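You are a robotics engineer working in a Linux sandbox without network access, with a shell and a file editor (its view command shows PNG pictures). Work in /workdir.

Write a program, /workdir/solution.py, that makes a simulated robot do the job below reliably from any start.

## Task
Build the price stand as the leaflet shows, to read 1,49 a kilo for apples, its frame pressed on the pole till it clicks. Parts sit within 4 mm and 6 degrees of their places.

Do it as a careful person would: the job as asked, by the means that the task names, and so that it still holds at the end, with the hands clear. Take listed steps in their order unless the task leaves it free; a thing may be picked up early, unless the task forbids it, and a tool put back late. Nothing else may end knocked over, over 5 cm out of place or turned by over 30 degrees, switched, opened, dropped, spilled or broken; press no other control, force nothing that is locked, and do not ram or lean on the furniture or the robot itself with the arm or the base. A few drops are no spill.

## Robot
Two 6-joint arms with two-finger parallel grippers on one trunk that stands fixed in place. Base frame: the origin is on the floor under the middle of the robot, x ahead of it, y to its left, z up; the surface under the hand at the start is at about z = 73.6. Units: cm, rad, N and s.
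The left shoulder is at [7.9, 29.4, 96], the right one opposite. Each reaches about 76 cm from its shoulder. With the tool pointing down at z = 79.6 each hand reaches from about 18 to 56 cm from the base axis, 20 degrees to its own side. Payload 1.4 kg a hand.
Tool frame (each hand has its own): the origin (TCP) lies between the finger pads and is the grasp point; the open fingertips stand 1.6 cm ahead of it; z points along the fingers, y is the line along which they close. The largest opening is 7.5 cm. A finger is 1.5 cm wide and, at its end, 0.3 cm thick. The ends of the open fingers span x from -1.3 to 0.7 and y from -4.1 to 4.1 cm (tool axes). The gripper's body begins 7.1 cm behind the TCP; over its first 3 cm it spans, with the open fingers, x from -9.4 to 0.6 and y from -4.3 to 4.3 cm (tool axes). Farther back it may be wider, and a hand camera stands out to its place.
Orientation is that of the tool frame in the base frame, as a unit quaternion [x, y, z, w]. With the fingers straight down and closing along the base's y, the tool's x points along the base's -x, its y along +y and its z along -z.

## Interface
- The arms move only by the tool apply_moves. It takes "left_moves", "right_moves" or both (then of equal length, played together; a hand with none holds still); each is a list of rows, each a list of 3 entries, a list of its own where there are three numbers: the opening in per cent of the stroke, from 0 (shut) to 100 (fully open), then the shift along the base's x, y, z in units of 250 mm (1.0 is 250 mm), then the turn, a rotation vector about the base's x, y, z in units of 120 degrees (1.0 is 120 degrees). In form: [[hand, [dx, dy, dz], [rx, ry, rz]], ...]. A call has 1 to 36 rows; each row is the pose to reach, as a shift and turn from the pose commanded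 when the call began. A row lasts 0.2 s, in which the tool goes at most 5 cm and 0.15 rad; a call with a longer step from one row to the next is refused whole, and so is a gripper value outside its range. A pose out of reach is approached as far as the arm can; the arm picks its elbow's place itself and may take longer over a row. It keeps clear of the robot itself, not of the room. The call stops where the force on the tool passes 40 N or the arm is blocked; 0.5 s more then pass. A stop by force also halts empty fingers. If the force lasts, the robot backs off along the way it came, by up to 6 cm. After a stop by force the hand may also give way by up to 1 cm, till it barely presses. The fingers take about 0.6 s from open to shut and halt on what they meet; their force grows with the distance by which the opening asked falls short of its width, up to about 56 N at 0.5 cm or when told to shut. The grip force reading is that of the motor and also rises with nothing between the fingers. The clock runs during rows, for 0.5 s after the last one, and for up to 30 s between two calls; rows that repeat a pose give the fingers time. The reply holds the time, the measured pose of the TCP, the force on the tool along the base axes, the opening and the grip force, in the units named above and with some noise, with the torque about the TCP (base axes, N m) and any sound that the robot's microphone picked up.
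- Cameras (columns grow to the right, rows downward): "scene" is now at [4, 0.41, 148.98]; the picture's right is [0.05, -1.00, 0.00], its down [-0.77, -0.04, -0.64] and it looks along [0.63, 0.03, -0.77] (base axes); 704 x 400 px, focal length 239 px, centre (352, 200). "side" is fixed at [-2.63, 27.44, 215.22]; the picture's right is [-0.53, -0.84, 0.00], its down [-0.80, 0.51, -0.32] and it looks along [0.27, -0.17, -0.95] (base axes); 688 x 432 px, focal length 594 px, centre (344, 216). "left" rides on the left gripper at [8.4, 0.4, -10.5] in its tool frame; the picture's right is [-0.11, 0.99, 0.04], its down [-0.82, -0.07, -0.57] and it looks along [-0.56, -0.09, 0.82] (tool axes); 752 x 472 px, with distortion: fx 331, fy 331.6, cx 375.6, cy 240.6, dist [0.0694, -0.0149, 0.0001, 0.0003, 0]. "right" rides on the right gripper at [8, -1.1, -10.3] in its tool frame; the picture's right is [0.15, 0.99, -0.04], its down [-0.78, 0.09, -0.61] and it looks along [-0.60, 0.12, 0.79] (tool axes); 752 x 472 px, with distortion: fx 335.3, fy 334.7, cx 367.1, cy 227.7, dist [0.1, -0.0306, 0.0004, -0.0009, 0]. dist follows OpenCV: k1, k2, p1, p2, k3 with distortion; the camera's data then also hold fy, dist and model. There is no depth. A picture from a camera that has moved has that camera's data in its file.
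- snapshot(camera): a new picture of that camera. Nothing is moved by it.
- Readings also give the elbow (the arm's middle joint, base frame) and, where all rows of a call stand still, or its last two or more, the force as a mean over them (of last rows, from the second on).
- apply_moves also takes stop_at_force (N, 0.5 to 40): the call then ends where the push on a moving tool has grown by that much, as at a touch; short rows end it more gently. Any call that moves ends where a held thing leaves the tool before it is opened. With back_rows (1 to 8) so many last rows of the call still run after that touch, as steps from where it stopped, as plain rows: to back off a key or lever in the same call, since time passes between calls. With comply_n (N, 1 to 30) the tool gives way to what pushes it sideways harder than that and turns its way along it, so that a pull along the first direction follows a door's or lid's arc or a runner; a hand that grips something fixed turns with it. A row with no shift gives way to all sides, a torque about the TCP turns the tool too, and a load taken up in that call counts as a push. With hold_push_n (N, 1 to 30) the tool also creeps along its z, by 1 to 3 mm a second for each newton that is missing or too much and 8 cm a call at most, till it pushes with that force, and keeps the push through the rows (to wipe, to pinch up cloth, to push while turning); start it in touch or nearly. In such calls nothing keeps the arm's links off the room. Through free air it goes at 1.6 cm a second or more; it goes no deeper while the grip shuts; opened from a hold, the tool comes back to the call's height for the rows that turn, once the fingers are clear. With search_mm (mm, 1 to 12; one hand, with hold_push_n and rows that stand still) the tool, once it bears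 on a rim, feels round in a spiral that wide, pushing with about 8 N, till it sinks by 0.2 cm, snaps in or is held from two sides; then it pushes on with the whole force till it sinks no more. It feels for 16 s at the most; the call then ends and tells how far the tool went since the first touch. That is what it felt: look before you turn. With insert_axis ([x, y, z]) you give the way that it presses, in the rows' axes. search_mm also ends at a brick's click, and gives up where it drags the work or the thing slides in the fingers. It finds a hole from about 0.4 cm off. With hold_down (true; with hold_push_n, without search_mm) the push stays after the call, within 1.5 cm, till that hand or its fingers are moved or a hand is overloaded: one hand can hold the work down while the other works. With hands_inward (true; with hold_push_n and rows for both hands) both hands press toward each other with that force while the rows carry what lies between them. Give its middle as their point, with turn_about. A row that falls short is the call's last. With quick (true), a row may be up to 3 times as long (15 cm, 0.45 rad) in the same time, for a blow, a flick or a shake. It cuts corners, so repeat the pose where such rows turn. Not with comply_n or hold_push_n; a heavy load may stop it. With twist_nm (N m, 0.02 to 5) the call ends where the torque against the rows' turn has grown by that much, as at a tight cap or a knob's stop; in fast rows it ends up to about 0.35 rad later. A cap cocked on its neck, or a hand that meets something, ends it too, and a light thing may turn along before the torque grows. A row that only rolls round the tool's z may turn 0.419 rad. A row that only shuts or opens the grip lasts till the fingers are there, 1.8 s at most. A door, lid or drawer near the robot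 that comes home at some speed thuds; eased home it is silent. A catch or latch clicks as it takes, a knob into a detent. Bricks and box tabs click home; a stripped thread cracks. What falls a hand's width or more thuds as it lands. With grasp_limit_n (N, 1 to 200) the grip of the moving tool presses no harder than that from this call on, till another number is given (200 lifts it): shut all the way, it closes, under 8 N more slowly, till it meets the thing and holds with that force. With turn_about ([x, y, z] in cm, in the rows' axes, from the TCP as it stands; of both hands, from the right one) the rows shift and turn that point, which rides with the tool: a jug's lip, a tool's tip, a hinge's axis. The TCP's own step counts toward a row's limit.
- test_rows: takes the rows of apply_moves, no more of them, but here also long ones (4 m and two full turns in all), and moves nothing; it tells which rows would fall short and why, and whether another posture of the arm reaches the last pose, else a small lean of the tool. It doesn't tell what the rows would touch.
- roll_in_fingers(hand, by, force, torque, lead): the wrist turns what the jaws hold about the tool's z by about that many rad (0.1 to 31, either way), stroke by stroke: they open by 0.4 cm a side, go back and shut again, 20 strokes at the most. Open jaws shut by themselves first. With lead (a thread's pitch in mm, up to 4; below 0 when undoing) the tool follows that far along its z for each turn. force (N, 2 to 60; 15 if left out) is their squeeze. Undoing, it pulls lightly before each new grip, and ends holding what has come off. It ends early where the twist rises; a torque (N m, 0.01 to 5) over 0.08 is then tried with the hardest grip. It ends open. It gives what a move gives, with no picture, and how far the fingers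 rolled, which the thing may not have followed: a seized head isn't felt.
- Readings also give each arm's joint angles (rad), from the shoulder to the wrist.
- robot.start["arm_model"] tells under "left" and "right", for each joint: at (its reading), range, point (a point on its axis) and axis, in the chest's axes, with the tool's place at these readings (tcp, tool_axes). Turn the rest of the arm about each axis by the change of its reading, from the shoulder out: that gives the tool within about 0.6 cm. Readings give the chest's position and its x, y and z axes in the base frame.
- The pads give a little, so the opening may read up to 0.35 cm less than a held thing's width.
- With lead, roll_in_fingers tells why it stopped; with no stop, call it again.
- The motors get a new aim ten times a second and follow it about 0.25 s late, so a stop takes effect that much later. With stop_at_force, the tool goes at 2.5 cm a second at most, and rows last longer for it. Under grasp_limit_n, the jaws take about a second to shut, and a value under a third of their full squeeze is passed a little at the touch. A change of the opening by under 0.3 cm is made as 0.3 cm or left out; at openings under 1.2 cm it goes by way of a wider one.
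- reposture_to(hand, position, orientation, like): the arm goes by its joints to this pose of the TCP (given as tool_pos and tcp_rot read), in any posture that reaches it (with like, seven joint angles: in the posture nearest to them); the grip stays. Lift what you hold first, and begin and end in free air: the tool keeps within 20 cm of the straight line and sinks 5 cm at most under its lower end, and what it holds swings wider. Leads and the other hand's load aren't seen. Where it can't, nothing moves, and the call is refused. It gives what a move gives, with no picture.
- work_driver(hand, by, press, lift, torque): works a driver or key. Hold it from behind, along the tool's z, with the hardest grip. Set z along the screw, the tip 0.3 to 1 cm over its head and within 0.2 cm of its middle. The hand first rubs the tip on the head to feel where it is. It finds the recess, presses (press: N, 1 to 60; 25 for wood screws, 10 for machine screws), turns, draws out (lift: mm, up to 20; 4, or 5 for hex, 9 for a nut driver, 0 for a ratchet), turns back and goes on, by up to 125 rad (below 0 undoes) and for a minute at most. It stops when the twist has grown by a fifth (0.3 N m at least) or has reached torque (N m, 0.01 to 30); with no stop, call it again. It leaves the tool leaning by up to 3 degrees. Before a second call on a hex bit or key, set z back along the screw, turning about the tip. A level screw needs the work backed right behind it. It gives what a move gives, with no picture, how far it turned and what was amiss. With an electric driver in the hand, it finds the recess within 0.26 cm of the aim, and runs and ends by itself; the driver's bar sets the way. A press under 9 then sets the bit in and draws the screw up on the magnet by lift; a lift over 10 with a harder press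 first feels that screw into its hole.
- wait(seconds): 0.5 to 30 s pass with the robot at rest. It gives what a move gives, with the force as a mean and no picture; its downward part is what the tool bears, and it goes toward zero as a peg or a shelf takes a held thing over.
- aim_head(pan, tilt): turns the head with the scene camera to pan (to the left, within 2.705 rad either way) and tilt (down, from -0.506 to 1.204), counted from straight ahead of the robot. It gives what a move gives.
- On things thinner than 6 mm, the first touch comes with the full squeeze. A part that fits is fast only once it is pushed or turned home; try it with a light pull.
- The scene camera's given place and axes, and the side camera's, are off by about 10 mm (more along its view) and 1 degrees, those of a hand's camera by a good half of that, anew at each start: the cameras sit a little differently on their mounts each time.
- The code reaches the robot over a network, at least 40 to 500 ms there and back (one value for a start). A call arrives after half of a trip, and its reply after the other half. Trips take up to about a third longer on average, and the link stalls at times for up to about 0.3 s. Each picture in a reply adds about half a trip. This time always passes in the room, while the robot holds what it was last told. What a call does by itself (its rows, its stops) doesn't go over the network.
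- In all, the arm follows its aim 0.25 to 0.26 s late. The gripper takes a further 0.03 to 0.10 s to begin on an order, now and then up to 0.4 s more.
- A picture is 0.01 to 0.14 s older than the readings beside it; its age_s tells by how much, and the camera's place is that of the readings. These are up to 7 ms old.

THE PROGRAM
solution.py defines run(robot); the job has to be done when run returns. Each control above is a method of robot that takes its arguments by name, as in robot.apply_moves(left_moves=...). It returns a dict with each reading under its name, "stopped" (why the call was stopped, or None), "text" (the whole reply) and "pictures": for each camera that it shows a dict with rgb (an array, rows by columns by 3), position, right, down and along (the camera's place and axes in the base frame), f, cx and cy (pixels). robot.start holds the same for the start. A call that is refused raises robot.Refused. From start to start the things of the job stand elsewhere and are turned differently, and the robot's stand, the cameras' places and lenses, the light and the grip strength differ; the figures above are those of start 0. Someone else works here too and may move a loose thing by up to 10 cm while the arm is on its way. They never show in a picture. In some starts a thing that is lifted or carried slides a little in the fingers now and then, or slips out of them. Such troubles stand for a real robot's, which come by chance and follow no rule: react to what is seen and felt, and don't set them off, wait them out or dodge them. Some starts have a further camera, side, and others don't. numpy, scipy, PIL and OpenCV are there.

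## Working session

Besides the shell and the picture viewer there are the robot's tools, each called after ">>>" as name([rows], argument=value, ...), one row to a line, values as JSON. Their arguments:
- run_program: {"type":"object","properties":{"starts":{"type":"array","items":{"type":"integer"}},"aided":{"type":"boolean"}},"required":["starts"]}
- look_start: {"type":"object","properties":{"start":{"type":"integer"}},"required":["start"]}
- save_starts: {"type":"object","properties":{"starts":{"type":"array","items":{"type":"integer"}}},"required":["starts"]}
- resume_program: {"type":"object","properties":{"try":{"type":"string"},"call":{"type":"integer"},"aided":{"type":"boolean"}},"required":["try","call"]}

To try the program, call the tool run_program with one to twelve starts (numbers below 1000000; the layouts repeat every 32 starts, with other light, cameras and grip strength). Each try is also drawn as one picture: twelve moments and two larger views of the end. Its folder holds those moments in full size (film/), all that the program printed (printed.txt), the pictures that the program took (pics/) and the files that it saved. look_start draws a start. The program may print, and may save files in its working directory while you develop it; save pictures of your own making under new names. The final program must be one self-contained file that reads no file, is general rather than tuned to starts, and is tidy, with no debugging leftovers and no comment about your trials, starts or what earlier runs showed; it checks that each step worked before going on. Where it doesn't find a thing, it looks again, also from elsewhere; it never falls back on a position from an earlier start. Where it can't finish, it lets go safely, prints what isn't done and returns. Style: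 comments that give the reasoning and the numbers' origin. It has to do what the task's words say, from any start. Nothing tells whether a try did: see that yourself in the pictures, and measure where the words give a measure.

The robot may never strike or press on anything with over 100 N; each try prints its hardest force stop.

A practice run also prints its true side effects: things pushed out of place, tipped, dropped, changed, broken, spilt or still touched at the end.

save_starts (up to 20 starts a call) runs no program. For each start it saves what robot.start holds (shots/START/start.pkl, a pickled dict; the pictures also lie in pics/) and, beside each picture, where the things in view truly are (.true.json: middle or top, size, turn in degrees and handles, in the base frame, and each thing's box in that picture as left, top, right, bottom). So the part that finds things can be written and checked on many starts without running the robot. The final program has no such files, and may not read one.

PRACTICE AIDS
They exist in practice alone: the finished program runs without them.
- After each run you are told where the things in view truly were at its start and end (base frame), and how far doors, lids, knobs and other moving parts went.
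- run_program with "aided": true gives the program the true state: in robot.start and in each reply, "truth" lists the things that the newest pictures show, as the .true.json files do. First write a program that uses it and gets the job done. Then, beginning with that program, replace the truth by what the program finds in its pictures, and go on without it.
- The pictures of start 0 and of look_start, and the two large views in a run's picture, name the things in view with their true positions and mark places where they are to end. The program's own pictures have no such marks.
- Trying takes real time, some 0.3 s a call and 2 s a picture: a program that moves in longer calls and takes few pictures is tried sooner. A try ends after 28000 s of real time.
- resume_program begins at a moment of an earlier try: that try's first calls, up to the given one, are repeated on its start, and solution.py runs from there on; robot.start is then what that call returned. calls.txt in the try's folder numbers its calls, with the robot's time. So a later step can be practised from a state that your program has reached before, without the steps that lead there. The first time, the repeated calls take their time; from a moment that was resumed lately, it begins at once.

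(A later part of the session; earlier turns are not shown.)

View /workdir/pics/m.png

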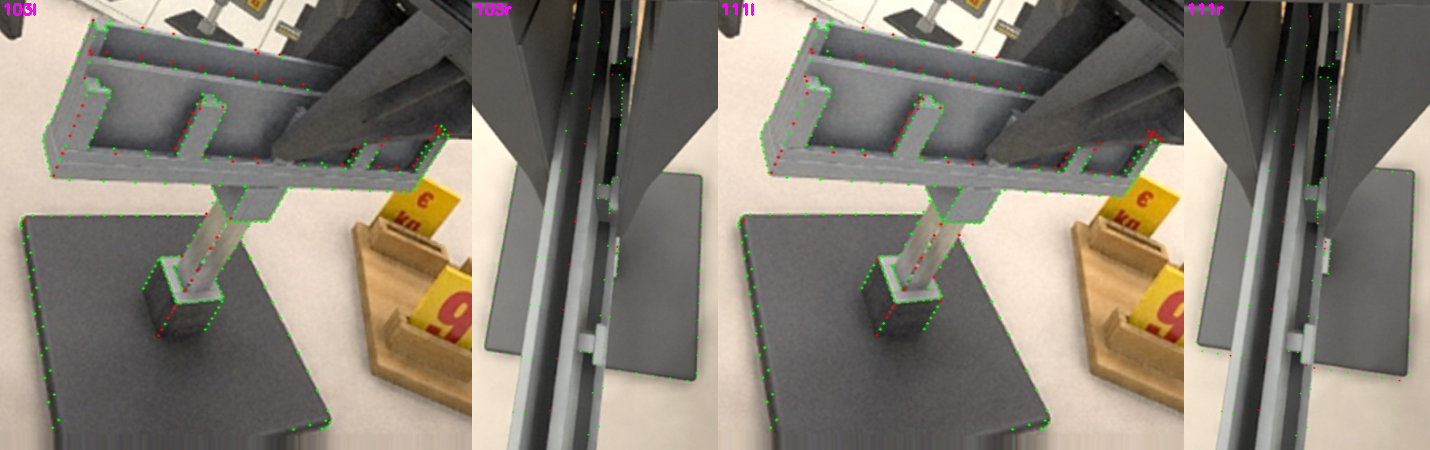

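```bash
cd /workdir; ls; ls dev src runs | head -150; wc -l src/*.py; cat dev/build.sh; cat dev/ed.py
```

```text
__pycache__
dev
pics
runs
shots
solution.py
src
start0
tab.py
tab2.py
dev:
an_probe.py
armshape.py
base0.py
base1.py
bias.py
build.sh
bundle.py
crop.py
ed.py
feas.py
feas2.py
fing0.py
fing1.py
fing2.py
geo.py
geo_board.py
geo_foot.py
geo_frame.py
harness.py
kin.py
ks.py
lib.py
mont.py
replay.py
scales.json
showdata.py
src_old
stiff.py
top.py
truthworld.py
x_1.py
x_2.py
x_data.py
x_probe.py

runs:
002_start1
004_start0
006_start7
007_start7
008_start7
009_start0
010_start0
011_start0
012_start100
012_start101
012_start102
012_start103
012_start104
012_start105
012_start106
012_start107
012_start96
012_start97
012_start98
012_start99
013_start0
014_start0
015_start0
016_start0
017_start0
018_start0
019_start0
020_start0

src:
a_geom.py
b_arm.py
c_vision.py
d_world.py
e_rig.py
g_hands.py
h_job.py
  113 src/a_geom.py
  246 src/b_arm.py
  363 src/c_vision.py
  167 src/d_world.py
  207 src/e_rig.py
  166 src/g_hands.py
  124 src/h_job.py
 1386 total
#!/bin/bash
# build.sh [harness]: solution.py = sources (+ a development harness)
cd /workdir; cat src/*.py $@ > solution.py; python3 -m py_compile solution.py && wc -l solution.py
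def sub(f,a,b,n=1):
    s=open('/workdir/src/'+f).read();assert a in s,(f,a);open('/workdir/src/'+f,'w').write(s.replace(a,b) if n==0 else s.replace(a,b,n))
def cut(f,a,b,new):
    "replace from the start of a up to (not including) b"
    s=open('/workdir/src/'+f).read();i=s.index(a);j=s.index(b,i+1) if b else len(s);open('/workdir/src/'+f,'w').write(s[:i]+new+s[j:])
def app(f,t): open('/workdir/src/'+f,'a').write(t)
```

```bash
cd /workdir; cat src/a_geom.py src/b_arm.py
```

```text
import itertools

import cv2
import numpy as np
from scipy.spatial import ConvexHull
from scipy.spatial.transform import Rotation

# ------------------------------------------------------------------ geometry
# Lengths are in cm, angles in rad, and a pose is a 4 x 4 matrix. Most helpers
# take whole stacks of them, since the planners try many at once.

rad = np.radians
norm = np.linalg.norm
UP = np.array([0.0, 0.0, 1.0])


def vec(*x):
    return np.array(x, float)


def unit(v):
    return np.asarray(v, float) / np.maximum(norm(v, axis=-1, keepdims=True), 1e-12)


def wrap(a, period=2 * np.pi):
    return (a + period / 2) % period - period / 2


def pose(R=np.eye(3), p=(0, 0, 0)):
    M = np.zeros(np.broadcast_shapes(np.shape(R)[:-2], np.shape(p)[:-1]) + (4, 4))
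    M[..., :3, :3], M[..., :3, 3], M[..., 3, 3] = R, p, 1
    return M


def shift(x, y, z):
    return pose(p=np.stack(np.broadcast_arrays(x, y, z), axis=-1))


def spin(axis, angle):
    c, s, i, j = np.cos(angle), np.sin(angle), (axis + 1) % 3, (axis + 2) % 3
    M = np.tile(np.eye(4), np.shape(angle) + (1, 1))
    M[..., i, i], M[..., j, j], M[..., j, i], M[..., i, j] = c, c, s, -s
    return M


def rx(angle):
    return spin(0, angle)


def ry(angle):
    return spin(1, angle)


def rz(angle):
    return spin(2, angle)


def turn(v, about=(0, 0, 0)):
    """The turn by a rotation vector about a point."""
    R = cv2.Rodrigues(np.asarray(v, float))[0]
    return pose(R, about - R @ about)


def inv(M):
    R = np.swapaxes(M[..., :3, :3], -1, -2)
    return pose(R, -(R @ M[..., :3, 3:])[..., 0])


def apply(M, points):
    """Points carried by a pose; a stack of poses gives a stack of point lists."""
    moved = np.asarray(points, float) @ np.swapaxes(M[..., :3, :3], -1, -2)
    return moved + (M[..., None, :3, 3] if M.ndim > 2 else M[:3, 3])


def twist(M):
    """Shift and rotation vector of a pose as six numbers."""
    return np.concatenate([M[..., :3, 3], Rotation.from_matrix(M[..., :3, :3]).as_rotvec()], axis=-1)


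def untwist(x):
    return pose(turn(x[3:])[:3, :3], x[:3])


def apart(A, B):
    """Distance and angle between two poses."""
    x = twist(inv(A) @ B)
    return norm(x[..., :3], axis=-1), norm(x[..., 3:], axis=-1)


def straight(A, B, step=1.0):
    """Poses on the straight way from A to B, about `step` apart, without A."""
    distance, angle = apart(A, B)
    n = int(max(distance, 25 * angle) / step) + 1
    return np.array([A @ untwist(twist(inv(A) @ B) * k / n) for k in range(1, n + 1)])


def yaw_of(M):
    return np.arctan2(M[..., 1, 0], M[..., 0, 0])


def grid(*axes):
    """Every combination of the values, as one array for each axis."""
    return [a.ravel().astype(float) for a in np.meshgrid(*axes, indexing="ij")]


def adjoint(M):
    """Carries a small shift and turn from M's axes into those of its parent."""
    A = np.zeros((6, 6))
    A[:3, :3] = A[3:, 3:] = M[:3, :3]
    A[:3, 3:] = np.cross(M[:3, 3], M[:3, :3].T).T
    return A


# ------------------------------------------------------------------ the arms
# Link lengths and joint ranges are those of robot.start["arm_model"], counted
# from the upright arm: base turn, shoulder, elbow, wrist pitch, yaw and roll.

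SHOULDER = {"left": vec(6, 30, 96), "right": vec(6, -30, 96)}
UPPER, FORE, CRANK = 26.4, np.hypot(6, 24.5), np.arctan2(6, 24.5)
WRIST, TCP = 7.4, vec(4.4, 0, 16.63)
LOWEST = vec(-2.0, -1.536, CRANK + 0.1, -1.536, -1.536, -2.059)
HIGHEST = vec(2.0, 2.059, 3.054, 1.536, 1.536, 2.059)
STROKE = 7.5
DOWN = ry(np.pi)
# Each joint is a spring with dry friction: it rests about LAG short of its aim,
# and cannot step less than STICK. SPRING is its stiffness in N cm per rad.
LAG = vec(0.008, 0.029, 0.015, 0.025, 0.021, 0.015)
STICK = 0.004
SPRING = vec(8000, 8000, 8000, 1000, 1000, 1000)


class Trouble(Exception):
    """A step did not work; the text tells why."""


def links(side, q):
    """Poses of upper arm, forearm, wrist link and tool."""
    a, b, c, d, e, f = np.moveaxis(q, -1, 0)
    upper = shift(*SHOULDER[side]) @ rz(a) @ shift(2, 0, 0) @ ry(b)
    fore = upper @ shift(0, 0, UPPER) @ ry(c)
    wrist = fore @ shift(-6, 0, 24.5) @ ry(d)
    return upper, fore, wrist, wrist @ shift(0, 0, WRIST) @ rx(e) @ rz(f) @ shift(*TCP)


def forward(side, q):
    return links(side, q)[3]


def inverse(side, M):
    """Joint angles for a tool pose, and their slack: how far they stay from the
    joints' ends and from the stretched arm, in cm of the tool's way."""
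    x, y, z = np.moveaxis(M[..., :3, 3] - M[..., :3, :3] @ TCP - SHOULDER[side], -1, 0)
    a = np.arctan2(y, x)
    N = rz(-a) @ M
    pitch = np.arctan2(N[..., 0, 2], N[..., 2, 2]) % (2 * np.pi)
    out, up = np.hypot(x, y) - 2 - WRIST * np.sin(pitch), z - WRIST * np.cos(pitch)
    bend = np.arccos(np.clip((out ** 2 + up ** 2 - UPPER ** 2 - FORE ** 2) / (2 * UPPER * FORE), -1, 1))
    b = np.arctan2(out, up) - np.arctan2(FORE * np.sin(bend), UPPER + FORE * np.cos(bend))
    q = np.stack([a, b, bend + CRANK, pitch - b - bend - CRANK, -np.arcsin(np.clip(N[..., 1, 2], -1, 1)),
                  np.arctan2(N[..., 1, 0], N[..., 1, 1])], axis=-1)
    room = 20 * (np.minimum(q - LOWEST, HIGHEST - q) - LAG)
    room[..., 2] = np.minimum(UPPER + FORE - 0.15 - np.hypot(out, up), 20 * (HIGHEST[2] - q[..., 2]))
    return q, room.min(-1)


def finger_corners(width):
    """One finger as two convex pieces, measured in the hand camera's pictures:
    x, thickness behind the pad and z in the tool's axes."""
    waist = [[0.76, 0, -1.4], [0.76, 0.62, -1.4], [-2.9, 0, -1.4], [-2.9, 0.4, -1.4]]
    tip = [[x, y, 1.57] for x in (-0.55, 0.55) for y in (0, 0.28)] + [[-1.8, 0, 0.15], [-1.8, 0.3, 0.15]]
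    root = [[0.92, 2.1, -5.1], [0.8, 2.4, -7], [0.8, 0, -7], [-6.6, 0, -7], [-6.6, 1.5, -7]]
    return [np.array(piece + waist) + [0, width / 2, 0] for piece in (tip, root)]


# Balls (x, y, z, radius) that cover the links, sized from the head camera's
# pictures with up to 1 cm to spare. A finger's y counts from its pad.
LINK_BALLS = [[[0, 0, 13, 5], [0, 0, 20, 5.5]],
              [[-2, 0, 0, 7.5], [-6, 0, 7, 5.5], [-6, 0, 13, 5], [-6, 0, 19, 5]],
              [[0, 0, 0, 5.5], [0, 0, WRIST, 5], [-4.3, 0, WRIST, 5.2]]]
BODY_BALLS = [[-4.4, 0, -13, 4.5]] + [[x, y, -9.6, 3.2] for x in (-1.8, -7) for y in (-2, 2)]
FINGER_BALLS = [[0.3, 0.1, 1.35, 0.27], [-0.35, 0.1, 1.35, 0.27], [0.3, 0.15, 0.5, 0.35], [-1.1, 0.1, 0.5, 0.35],
                [0.3, 0.25, -0.6, 0.4], [-0.9, 0.2, -0.6, 0.4], [-2, 0.2, -0.6, 0.4],
                [0.3, 0.45, -2, 0.55], [-1.2, 0.4, -2, 0.55], [-2.7, 0.4, -2, 0.55],
                [0, 0.8, -3.6, 0.85], [-1.7, 0.7, -3.6, 0.85], [-3.5, 0.6, -3.6, 0.85],
                [-0.4, 1.3, -5.7, 1.3], [-2.8, 1.2, -5.7, 1.3], [-5, 1.1, -5.7, 1.3],
                [-0.8, 1.2, -8, 1.7], [-4.2, 1.2, -8, 1.7], [-7.5, 1.2, -8, 1.7]]


def placed(M, balls):
    balls = np.asarray(balls, float)
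    centres = apply(M, balls[:, :3])
    return np.concatenate([centres, np.broadcast_to(balls[:, 3:], centres.shape[:-1] + (1,))], axis=-1)


class Arm:
    """One arm: what it was told, where it reads to be and where it truly is."""

    def __init__(self, robot, side):
        self.robot, self.side = robot, side
        self.read(robot.start)
        self.aim, self.opening = self.q.copy(), STROKE
        self.lag = np.array([-LAG, LAG])    # for moving down and up; learned as it goes
        self.mount = inv(forward(side, self.q)) @ camera_pose(robot.start["pictures"][side])
        self.error = np.eye(4)              # the true tool in the axes of the read one
        self.checked = None                 # the read pose at which the error was last seen
        self.held, self.in_hand = None, None    # a part's name, and its pose in the tool's axes
        self.grasp = None                   # the tool's planned pose in that part's axes

    def read(self, reply):
        R = Rotation.from_quat(reply[self.side + "_tcp_rot"]).as_matrix()
        self.q = inverse(self.side, pose(R, reply[self.side + "_tool_pos"]))[0]
        self.width = reply[self.side + "_width"]

    @property
    def tool(self):
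        return forward(self.side, self.q) @ self.error

    @property
    def camera(self):
        return self.tool @ self.mount

    @property
    def doubt(self):
        """How much of the readings' error may be new since it was last seen."""
        if self.checked is None:
            return 1.0
        distance, angle = apart(self.checked, forward(self.side, self.q))
        return min(0.2 + distance / 25 + angle / 0.8, 1.0)

    def squared(self):
        """The held part's pose in the tool, put flat between the pads."""
        off = inv(self.in_hand @ self.grasp)
        return inv(self.grasp @ shift(off[0, 3], 0, off[2, 3]) @ ry(np.arctan2(off[0, 2], off[2, 2])))

    def joints(self, tool):
        return inverse(self.side, tool @ inv(self.error))

    def hand(self, tool, width, load=()):
        """The hand's balls at a tool pose, with those of a load in the tool's axes."""
        lens = apply(self.mount, [0, 0, -0.8])
        parts = [placed(tool, [*BODY_BALLS, [*lens, 2.6], [*(lens + [0, 0, -10]) / 2, 1.5], *load])]
        parts += [placed(tool @ shift(0, s * width / 2, 0), np.array(FINGER_BALLS) * [1, s, 1, 1]) for s in (1, -1)]
        return np.concatenate(parts, axis=-2)

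    def balls(self, q, width, load=()):
        """Nine balls for the links, seven for the hand's body, then the rest."""
        *arm, tool = links(self.side, q)
        parts = [placed(M, balls) for M, balls in zip(arm, LINK_BALLS)]
        return np.concatenate(parts + [self.hand(tool @ self.error, width, load)], axis=-2)

    def send(self, aims, **options):
        """Plays joint aims as rows, split where they would be too long, and
        returns all that the robot said."""
        rows, text = [self.aim], ""
        for aim in np.clip(aims, LOWEST + 0.003, HIGHEST - 0.003):
            distance, angle = apart(forward(self.side, rows[-1]), forward(self.side, aim))
            rows += list(np.linspace(rows[-1], aim, int(max(distance / 4.2, angle / 0.13)) + 2)[1:])
        for first in range(1, len(rows), 36):
            start, goals = forward(self.side, self.aim), forward(self.side, np.array(rows[first:first + 36]))
            shifts, turns = (goals - start)[:, :3, 3] / 25, twist(goals @ inv(start))[:, 3:] / rad(120)
            moves = [[100 * self.opening / STROKE, s.tolist(), t.tolist()] for s, t in zip(shifts, turns)]
            reply = self.robot.apply_moves(**{self.side + "_moves": moves}, **options)
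            self.read(reply)
            self.aim, text = rows[first:first + 36][-1], text + reply["text"]
            if reply["stopped"] or any("out of reach" in key for key in reply):
                # The robot has changed the commanded pose, from which rows count.
                short = reply["stopped"] or np.abs(self.aim - self.q).max() > 0.15
                self.command(self.q if short else self.aim, reply)
                if short:
                    raise Trouble(f"the {self.side} arm was stopped ({reply['stopped'] or 'out of reach'})")
        return text

    def command(self, aim, reply):
        """Sets the commanded pose outright, close to where the arm is."""
        self.aim = np.clip(aim, LOWEST + 0.01, HIGHEST - 0.01)
        M = forward(self.side, self.aim)
        try:
            self.read(self.robot.reposture_to(hand=self.side, position=M[:3, 3].tolist(), like=reply[self.side + "_joint angles"],
                                              orientation=Rotation.from_matrix(M[:3, :3]).as_quat().tolist()))
        except self.robot.Refused:
            self.aim = self.q.copy()

    def follow(self, path, push=0):
        """Takes the joints along a path. Each aim leads by its joint's lag, and a
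        joint with next to nothing to do is left stuck. With `push` the aims also
        lead by what that downward force at the tool bends the springs."""
        aims, at, aim = [], self.q.copy(), self.aim.copy()
        way = np.zeros(6, int)
        for q in path:
            moves = np.abs(q - at) > 0.75 * STICK
            rising = (q > at).astype(int)
            lag = self.lag[rising, range(6)]
            if not aims:    # take up the slack first, so that all joints start together
                aims.append(np.where(moves, at + 0.8 * lag, aim))
            aim, at = np.where(moves, q + lag, aim), np.where(moves, q, at)
            way = np.where(moves, 2 * rising - 1, way)
            levers = (forward(self.side, q + 1e-4 * np.eye(6)) - forward(self.side, q))[:, 2, 3] / 1e-4
            aims.append(aim - push * levers / SPRING)
        before = self.q
        text = self.send(aims + aims[-1:])
        if not push:
            for j in np.flatnonzero((way != 0) & (np.abs(self.q - before) > STICK)):
                k = int(way[j] > 0)
                self.lag[k, j] += 0.6 * np.clip(self.aim[j] - self.q[j] - self.lag[k, j], -0.02, 0.02)
        return text

    def travel(self, corners):
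        """Goes straight in joint space from corner to corner, easing in and out."""
        path = []
        for a, b in zip([self.q] + corners, corners):
            poses = forward(self.side, np.linspace(a, b, 9))
            distance, angle = apart(poses[:-1], poses[1:])
            n = int(np.maximum(distance / 2.5, angle / 0.09).sum()) + 2
            path += [a + (b - a) * (1 - np.cos(np.pi * k / n)) / 2 for k in range(1, n + 1)]
        self.follow(path)

    def trace(self, corners, step, **contact):
        """Moves the true tool along straight lines from pose to pose."""
        path, slack = self.joints(np.concatenate([straight(a, b, step) for a, b in zip([self.tool] + corners, corners)]))
        if slack[-1] < -0.8:
            raise Trouble(f"the {self.side} hand can't reach that far")
        return self.follow(path, **contact)

    def line(self, tool, step=1.0, **contact):
        return self.trace([tool], step, **contact)

    def settle(self, tool, tolerance, at=np.eye(4)):
        """Brings the tool within a tolerance: three lengths and three angles, of
        the pose `at` that rides on it. Stuck joints stay put exactly, so each try
        moves only the set of joints that promises the least miss, counting 2 mrad
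        of scatter for every joint that moves."""
        for _ in range(5):
            back = inv(self.tool @ at)
            miss = twist(back @ tool @ at) / tolerance
            if norm(miss) < 1:
                return
            J = (twist(back @ forward(self.side, self.q + 1e-4 * np.eye(6)) @ self.error @ at) / tolerance).T / 1e-4
            options = [(miss @ miss, np.zeros(6))]
            for chosen in map(np.array, itertools.product((False, True), repeat=6)):
                step = np.zeros(6)
                step[chosen] = np.linalg.lstsq(J[:, chosen], miss, rcond=None)[0]
                inside = (self.q + step > LOWEST + LAG) & (self.q + step < HIGHEST - LAG)
                if np.all((np.abs(step) > STICK)[chosen]) and np.all(inside[chosen]):
                    options.append((np.sum((J @ step - miss) ** 2) + np.sum((0.002 * J[:, chosen]) ** 2), step))
            step = min(options, key=lambda option: option[0])[1]
            if not step.any():
                return
            self.follow([self.q + step])

    def grip(self, opening):
        self.opening = float(np.clip(opening, 0, STROKE))
        self.send([self.aim] * 2)


def camera_pose(picture):
    U, _, V = np.linalg.svd(np.stack([picture[k] for k in ("right", "down", "along")], axis=1))
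    return pose(U @ V, picture["position"])
```

```bash
cd /workdir; cat src/c_vision.py
```

```text
# ------------------------------------------------------------- edge fitting

class Shape:
    """A rigid thing made of boxes (x0, x1, y0, y1, z0, z1, rounding), with
    points along the edges that the boxes really form together."""

    def __init__(self, boxes, scale=1.0, step=0.4):
        boxes = np.array(boxes, float) * scale
        self.lo, self.hi = boxes[:, 0:6:2], boxes[:, 1:6:2]
        eye, found = np.eye(3), []
        for k, (lo, hi) in enumerate(zip(self.lo, self.hi)):
            for a in range(3):
                b, c = (a + 1) % 3, (a + 2) % 3
                length = hi[a] - lo[a]
                # Long edges are sampled thinly, so that short ones count too.
                n = int(np.ceil(min(length / step, 2.2 * np.sqrt(length / step))))
                for sb, sc in ((-1, -1), (-1, 1), (1, -1), (1, 1)):
                    u = np.tile((1 + sb * eye[b] + sc * eye[c]) / 2, (n, 1))
                    u[:, a] = (np.arange(n) + 0.5) / n
                    found.append(np.c_[np.full(n, k), u,
                                       np.tile(np.r_[eye[a], sb * eye[b], sc * eye[c]], (n, 1))])
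        found = np.vstack(found)
        k, u = found[:, 0].astype(int), found[:, 1:4]
        points = self.lo[k] + u * (self.hi[k] - self.lo[k])
        n1, n2 = found[:, 7:10], found[:, 10:13]
        # An outer edge has solid in one of the four quadrants round it only.
        keep = ~np.any([self.holds(points + 0.02 * (i * n1 + j * n2))
                        for i, j in ((1, 1), (1, -1), (-1, 1))], axis=0)
        self.box, self.u = k[keep], u[keep]
        self.points, self.tangents = points[keep], found[keep, 4:7]
        self.n1, self.n2, self.round = n1[keep], n2[keep], boxes[k[keep], 6]
        self.middle = (self.lo.min(0) + self.hi.max(0)) / 2

    def holds(self, points):
        p = points[:, None]
        return np.any(np.all((p > self.lo) & (p < self.hi), axis=2), axis=1)

    def hides(self, eye, points, margin=0.0):
        """Which of the points lie behind the boxes, seen from the eye."""
        ray = points - eye
        ray = np.where(np.abs(ray) < 1e-9, 1e-9, ray)[:, None]
        a, b = (self.lo - margin - eye) / ray, (self.hi + margin - eye) / ray
        enter, leave = np.minimum(a, b).max(2), np.maximum(a, b).min(2)
        return np.any((enter < leave) & (enter < 1) & (leave > 0), axis=1)

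    def edges(self, eye):
        """Visible edge points, their tangents, weights and numbers. An outline
        lies where the line of sight grazes the rounding; a crease between two
        visible faces is fainter and counts less."""
        sight = eye - self.points
        sight /= norm(sight, axis=1)[:, None]
        f1, f2 = np.sum(sight * self.n1, 1), np.sum(sight * self.n2, 1)
        outline = (f1 > 0) != (f2 > 0)
        both = self.n1 + self.n2
        out = np.abs(f2)[:, None] * self.n1 + np.abs(f1)[:, None] * self.n2
        out = np.where(outline[:, None], out, both)
        out /= np.maximum(norm(out, axis=1), 1e-9)[:, None]
        points = self.points + self.round[:, None] * (out - both)
        i = np.flatnonzero(outline | (np.minimum(f1, f2) > 0.12))
        i = i[~self.hides(eye, self.points[i] + 0.01 * both[i])]
        weight = np.where(outline[i], 1.0, np.where(self.round[i] > 0.1, 0.1, 0.5))
        return points[i], self.tangents[i], weight, i


class Outline:
    """Polylines in space that are always in plain view."""

    def __init__(self, lines, step=0.15):
        parts = []
        for line in lines:
            for a, b in zip(line, line[1:]):
                n = int(np.clip(norm(b - a) / step, 2, 14))
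                t = (np.arange(n)[:, None] + 1) / (n + 1)
                parts.append(np.c_[a + t * (b - a), np.tile(unit(b - a), (n, 1))])
        self.points, self.tangents = np.hsplit(np.vstack(parts), 2)
        self.middle = self.points.mean(0)

    def hides(self, eye, points, margin=0.0):
        return np.zeros(len(points), bool)

    def edges(self, eye):
        return self.points, self.tangents, np.ones(len(self.points)), np.arange(len(self.points))


class Solid:
    """The convex hull of some corners; it only hides things."""

    def __init__(self, corners):
        self.planes = ConvexHull(corners).equations

    def hides(self, eye, points, margin=0.0):
        outside, closing = self.planes @ np.r_[eye, 1] - margin, (eye - points) @ self.planes[:, :3].T
        t = outside / np.where(np.abs(closing) < 1e-9, 1e-9, closing)
        return np.where(closing > -1e-9, t, 0).max(1).clip(0) < np.where(closing > -1e-9, 1, t).min(1).clip(None, 1)


class Balls:
    """Balls (x, y, z, radius); they only hide things."""

    def __init__(self, balls):
        self.balls = np.asarray(balls, float)

    def hides(self, eye, points, margin=0.0):
        ray, to = points - eye, self.balls[:, :3] - eye
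        t = np.clip(ray @ to.T / np.sum(ray ** 2, axis=1)[:, None], 0, 1)
        return np.any(norm(t[..., None] * ray[:, None] - to, axis=2) < self.balls[:, 3] + margin, axis=1)


class View:
    """A picture freed of distortion, with its gradients."""

    def __init__(self, picture):
        self.focal = vec(picture["f"], picture.get("fy", picture["f"]))
        self.centre = vec(picture["cx"], picture["cy"])
        self.rgb = np.ascontiguousarray(picture["rgb"])
        self.height, self.width = self.rgb.shape[:2]
        self.free = np.zeros((self.height, self.width), np.uint8)
        self.free[3:-3, 3:-3] = 1
        if "dist" in picture:
            K = np.eye(3)
            K[[0, 1], [0, 1]], K[:2, 2] = self.focal, self.centre
            maps = cv2.initUndistortRectifyMap(K, np.asarray(picture["dist"], float), None, K,
                                               (self.width, self.height), cv2.CV_32FC1)
            self.rgb = cv2.remap(self.rgb, *maps, cv2.INTER_CUBIC, borderMode=cv2.BORDER_REPLICATE)
            self.free = cv2.remap(self.free, *maps, cv2.INTER_NEAREST)
        # Gradients are taken relative to the local brightness, so that edges on
        # dark parts count, whatever the exposure.
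        image = cv2.GaussianBlur(self.rgb.astype(np.float32), (0, 0), 0.6)
        level = cv2.GaussianBlur(image.mean(2), (0, 0), 5)[..., None] + 0.25 * image.mean()
        self.gx = cv2.Sobel(image, cv2.CV_32F, 1, 0) / (8 * level)
        self.gy = cv2.Sobel(image, cv2.CV_32F, 0, 1) / (8 * level)
        self.maps = {}

    def project(self, points):
        """Pixels of points given in the camera's axes."""
        return points[..., :2] / np.maximum(points[..., 2:], 0.5) * self.focal + self.centre

    def rays(self, pixels):
        flat = (np.asarray(pixels, float) - self.centre) / self.focal
        return np.concatenate([flat, np.ones_like(flat[..., :1])], axis=-1)

    def usable(self, pixels):
        x = np.clip(np.round(pixels[..., 0]), 0, self.width - 1).astype(int)
        y = np.clip(np.round(pixels[..., 1]), 0, self.height - 1).astype(int)
        return self.free[y, x] > 0

    def sample(self, image, pixels):
        pixels = pixels.astype(np.float32)
        return cv2.remap(image, pixels[..., 0], pixels[..., 1], cv2.INTER_LINEAR)

    def profile(self, pixels, normals, reach):
        """Edge strength along each normal, in half pixels out to the reach."""
        steps = np.arange(-2 * reach - 1, 2 * reach + 2) / 2
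        along = np.c_[-normals[:, 1], normals[:, 0]]
        line = pixels[:, None] + steps[None, :, None] * normals[:, None]
        gx, gy = (sum(self.sample(g, line + k * along[:, None]) for k in (-1.5, 0, 1.5)) / 3
                  for g in (self.gx, self.gy))
        nx, ny = normals[:, 0, None, None], normals[:, 1, None, None]
        across, askew = norm(gx * nx + gy * ny, axis=2), norm(gy * nx - gx * ny, axis=2)
        return steps, np.maximum(across - askew, 0) * self.usable(line)

    def edge_maps(self, spread):
        """For 12 directions, how well an edge within `spread` px matches."""
        if spread not in self.maps:
            gx, gy = (cv2.GaussianBlur(g, (0, 0), 0.8) for g in (self.gx, self.gy))
            xx, xy, yy = (gx * gx).sum(2), (gx * gy).sum(2), (gy * gy).sum(2)
            size, angle = np.sqrt(xx + yy), np.arctan2(2 * xy, xx - yy) / 2
            good = size ** 2 / (size ** 2 + (2 * EDGE) ** 2) * self.free
            maps = []
            for k in range(12):
                m = good * np.exp(-(wrap(angle - k * np.pi / 12, np.pi) / 0.25) ** 2)
                m = cv2.dilate(m.astype(np.float32), np.ones((spread | 1, spread | 1), np.uint8))
                m = cv2.GaussianBlur(m, (0, 0), spread / 2)
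                maps.append(np.where(self.free > 0, m, 0.2).astype(np.float32))
            self.maps[spread] = np.stack(maps)
        return self.maps[spread]


EDGE = 0.025    # relative gradient of a faint but real edge; grain stays under half of it


class Fit:
    """Least squares over the poses of cameras and things. Edges seen in the
    pictures and soft ties between poses (what the readings say) pull on them."""

    def __init__(self):
        self.poses = {"base": np.eye(4)}
        self.views, self.bodies, self.ties, self.blocks = {}, {}, [], []
        self.found = {}

    def add_view(self, name, view, M):
        self.views[name], self.poses[name] = view, M

    def add_body(self, name, shape, M, on=None, views=None):
        """A thing to look for. With `on` it rides rigidly on that other pose."""
        self.bodies[name] = (shape, on or name, inv(self.poses[on]) @ M if on else np.eye(4), views)
        if not on:
            self.poses[name] = M

    def add_block(self, shape, M, margin, on="base", views=None):
        """A thing that only hides others."""
        self.blocks.append((shape, on, inv(self.poses[on]) @ M, margin, views))

    def tie(self, a, b, sigma, relative=None, at=None):
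        """Holds b near its pose relative to a: sigma is three lengths and three
        angles, in b's axes or in those of the pose `at` that rides on b."""
        relative = inv(self.poses[a]) @ self.poses[b] if relative is None else relative
        weight = np.diag(1 / np.asarray(sigma, float))
        self.ties.append((a, b, inv(relative), weight if at is None else weight @ adjoint(inv(at))))

    def place(self, name):
        if name in self.bodies:
            return self.poses[self.bodies[name][1]] @ self.bodies[name][2]
        return self.poses[name]

    def visible(self, v, name, M=None):
        """Edge points of a body in a view: in its carrier's and the camera's
        axes, pixels, normals, weights and numbers."""
        view, camera = self.views[v], self.poses[v]
        shape, _, offset, _ = self.bodies[name]
        M = self.place(name) if M is None else M
        points, tangents, weight, index = shape.edges(apply(inv(M), camera[:3, 3]))
        seen = inv(camera) @ M
        local = apply(seen, points)
        pixels = view.project(local)
        step = view.project(local + 0.05 * tangents @ seen[:3, :3].T) - pixels
        length = norm(step, axis=1)
        # An edge that points almost at the camera has no direction in the picture.
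        keep = view.usable(pixels) & (local[:, 2] > 2) & (length * local[:, 2] > 0.0125 * view.focal[0])
        others = [(b[0], self.place(n), 0.04) for n, b in self.bodies.items()
                  if n != name and (b[3] is None or v in b[3])]
        others += [(b[0], self.poses[b[1]] @ b[2], b[3]) for b in self.blocks if b[4] is None or v in b[4]]
        for other, at, margin in others:
            i = np.flatnonzero(keep)
            into = inv(at)
            keep[i] = ~other.hides(apply(into, camera[:3, 3]), apply(into @ M, points[i]), margin)
        normals = np.c_[-step[:, 1], step[:, 0]] / np.maximum(length, 1e-9)[:, None]
        return [x[keep] for x in (apply(offset, points), local, pixels, normals, weight, index)]

    def rate(self, name, poses, spread=3):
        """How well a body's edges match at each of many poses that show it from
        much the same side as its present one."""
        shape, _, offset, views = self.bodies[name]
        hits, total = np.zeros(len(poses)), 8
        for v in views or self.views:
            view = self.views[v]
            points, _, _, _, weight, index = self.visible(v, name)
            every = len(points) // 120 + 1
            points, weight, index = apply(inv(offset), points[::every]), weight[::every], index[::every]
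            seen = inv(self.poses[v]) @ poses
            pixels = view.project(apply(seen, points))
            step = view.project(apply(seen, points + 0.05 * shape.tangents[index])) - pixels
            k = np.round(np.arctan2(step[..., 0], -step[..., 1]) * 12 / np.pi).astype(int) % 12
            x, y = np.moveaxis(np.clip(pixels + 0.5, 0, [view.width - 1, view.height - 1]).astype(int), -1, 0)
            hits, total = hits + view.edge_maps(spread)[k, y, x] @ weight, total + weight.sum()
        return hits / total

    def match(self, reach):
        """Pairs each visible edge point with the likeliest edge on its normal."""
        self.found = {}
        for v, view in self.views.items():
            for name, (_, _, _, views) in self.bodies.items():
                if views is not None and v not in views:
                    continue
                points, _, pixels, normals, weight, index = self.visible(v, name)
                if not len(points):
                    continue
                steps, s = view.profile(pixels, normals, reach)
                peak = (s[:, 1:-1] >= s[:, :-2]) & (s[:, 1:-1] > s[:, 2:]) & (s[:, 1:-1] > 0.4 * EDGE)
                good = s[:, 1:-1] / (s[:, 1:-1] + 2 * EDGE)
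                k = np.argmax(peak * good * np.exp(-(steps[1:-1] / reach) ** 2), axis=1)
                i = np.arange(len(k))
                a, b, c = s[i, k], s[i, k + 1], s[i, k + 2]
                offset = steps[k + 1] + np.clip((a - c) / np.minimum(a - 2 * b + c, -1e-9), -1, 1) / 4
                strength = peak[i, k] * b ** 2 / (b ** 2 + EDGE ** 2)
                self.found[v, name] = dict(points=points, normals=normals, weight=weight, index=index,
                                           target=pixels + offset[:, None] * normals,
                                           strength=strength, miss=-offset)

    def solve(self, reaches=(6, 4, 3, 2, 2)):
        names = [n for n in self.poses if n != "base"]
        slot = {n: slice(6 * i, 6 * i + 6) for i, n in enumerate(names)}
        for reach in reaches:
            self.match(reach)
            for soft in (reach / 2, reach / 3, reach / 4):
                H, g = 1e-6 * np.eye(6 * len(names)), np.zeros(6 * len(names))
                for residual, jacobians in self.terms(soft):
                    jacobians = [(slot[n], J) for n, J in jacobians if n in slot]
                    for i, Ji in jacobians:
                        g[i] += Ji.T @ residual
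                        for j, Jj in jacobians:
                            H[i, j] += Ji.T @ Jj
                step = -np.linalg.solve(H, g)
                for n in names:
                    self.poses[n] = self.poses[n] @ untwist(step[slot[n]])
        return self

    def terms(self, soft):
        for a, b, back, weight in self.ties:
            relative = inv(self.poses[a]) @ self.poses[b]
            yield weight @ twist(back @ relative), [(b, weight), (a, -weight @ adjoint(inv(relative)))]
        for (v, name), m in self.found.items():
            view, carrier = self.views[v], self.bodies[name][1]
            seen = inv(self.poses[v]) @ self.poses[carrier]
            local = apply(seen, m["points"])
            m["miss"] = np.sum((view.project(local) - m["target"]) * m["normals"], axis=1)
            # Neighbouring points err alike, so each counts as if 1 px uncertain.
            w = np.sqrt(m["weight"] * m["strength"]) / (1 + (m["miss"] / (1.5 * soft)) ** 2)
            z = np.maximum(local[:, 2:], 0.5)
            d = m["normals"] * view.focal / z
            d = np.c_[d, -np.sum(d * local[:, :2], axis=1) / z[:, 0]] * w[:, None]
            e = d @ seen[:3, :3]
            yield w * m["miss"], [(v, -np.c_[d, np.cross(local, d)]),
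                                  (carrier, np.c_[e, np.cross(m["points"], e)])]

    def quality(self, name=None, view=None):
        """Share of the visible edge points that have an edge within about a
        pixel, and their weighted number."""
        ms = [m for (v, n), m in self.found.items() if name in (None, n) and view in (None, v)]
        total = sum(m["weight"].sum() for m in ms)
        hits = sum(np.sum(m["weight"] * m["strength"] * np.exp(-m["miss"] ** 2)) for m in ms)
        return hits / max(total, 8), total


def search(fit, v, names, doubt, rng, best):
    """Coarse search for the camera's true pose. It is swung at random round what
    it sees, each such try is slid across the picture, and the slide becomes a turn."""
    view, camera, hits = fit.views[v], fit.poses[v], []
    seen = [fit.visible(v, n) for n in names]
    local, normals, weight = (np.concatenate([s[k] for s in seen]) for k in (1, 3, 4))
    if len(local) < 8:
        return []
    every, reach = len(local) // 150 + 1, int(10 + 40 * doubt)
    local, normals, weight = local[::every], normals[::every], weight[::every]
    k = np.round(np.arctan2(normals[:, 1], normals[:, 0]) * 12 / np.pi).astype(int) % 12
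    maps, slides, middle = view.edge_maps(5), np.arange(-reach, reach + 1, 2), local.mean(0)
    for size in np.linspace(0, 1.3, int(20 + 80 * doubt)) ** 0.5:
        x = size * doubt * rng.normal(size=4)
        change = shift(*0.7 * x[3] * unit(middle)) @ turn(0.04 * x[:3], middle)
        pixels = view.project(apply(inv(change), local))
        # A turn of the camera moves the picture's rim farther than its middle.
        gain = 1 + view.rays(pixels)[:, :2] ** 2
        x = np.clip(pixels[:, :1] + gain[:, :1] * slides + 0.5, 0, view.width - 1).astype(int)
        y = np.clip(pixels[:, 1:] + gain[:, 1:] * slides + 0.5, 0, view.height - 1).astype(int)
        score = np.tensordot(weight / weight.sum(), maps[k[:, None, None], y[:, :, None], x[:, None, :]], 1)
        score -= 0.05 * (slides[:, None] ** 2 + slides ** 2) / reach ** 2
        i, j = np.unravel_index(score.argmax(), score.shape)
        hits.append((score[i, j], camera @ change @ turn([slides[i] / view.focal[1], -slides[j] / view.focal[0], 0])))
    return [M for _, M in sorted(hits, key=lambda hit: -hit[0])[:best]]


def best_of(fit, starts, reaches=(6, 4, 3, 2), names=(None,)):
    """Solves the fit from several sets of first guesses and keeps the best."""
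    origin, results = dict(fit.poses), []
    for guess in starts or [{}]:
        fit.poses = {**origin, **guess}
        fit.solve(reaches)
        strain = sum(r @ r for (r, _), _ in zip(fit.terms(1), fit.ties))
        results.append((np.mean([fit.quality(n)[0] for n in names]) - 0.003 * strain, dict(fit.poses)))
    fit.poses = max(results, key=lambda r: r[0])[1]
    return fit.solve((2, 2))
```

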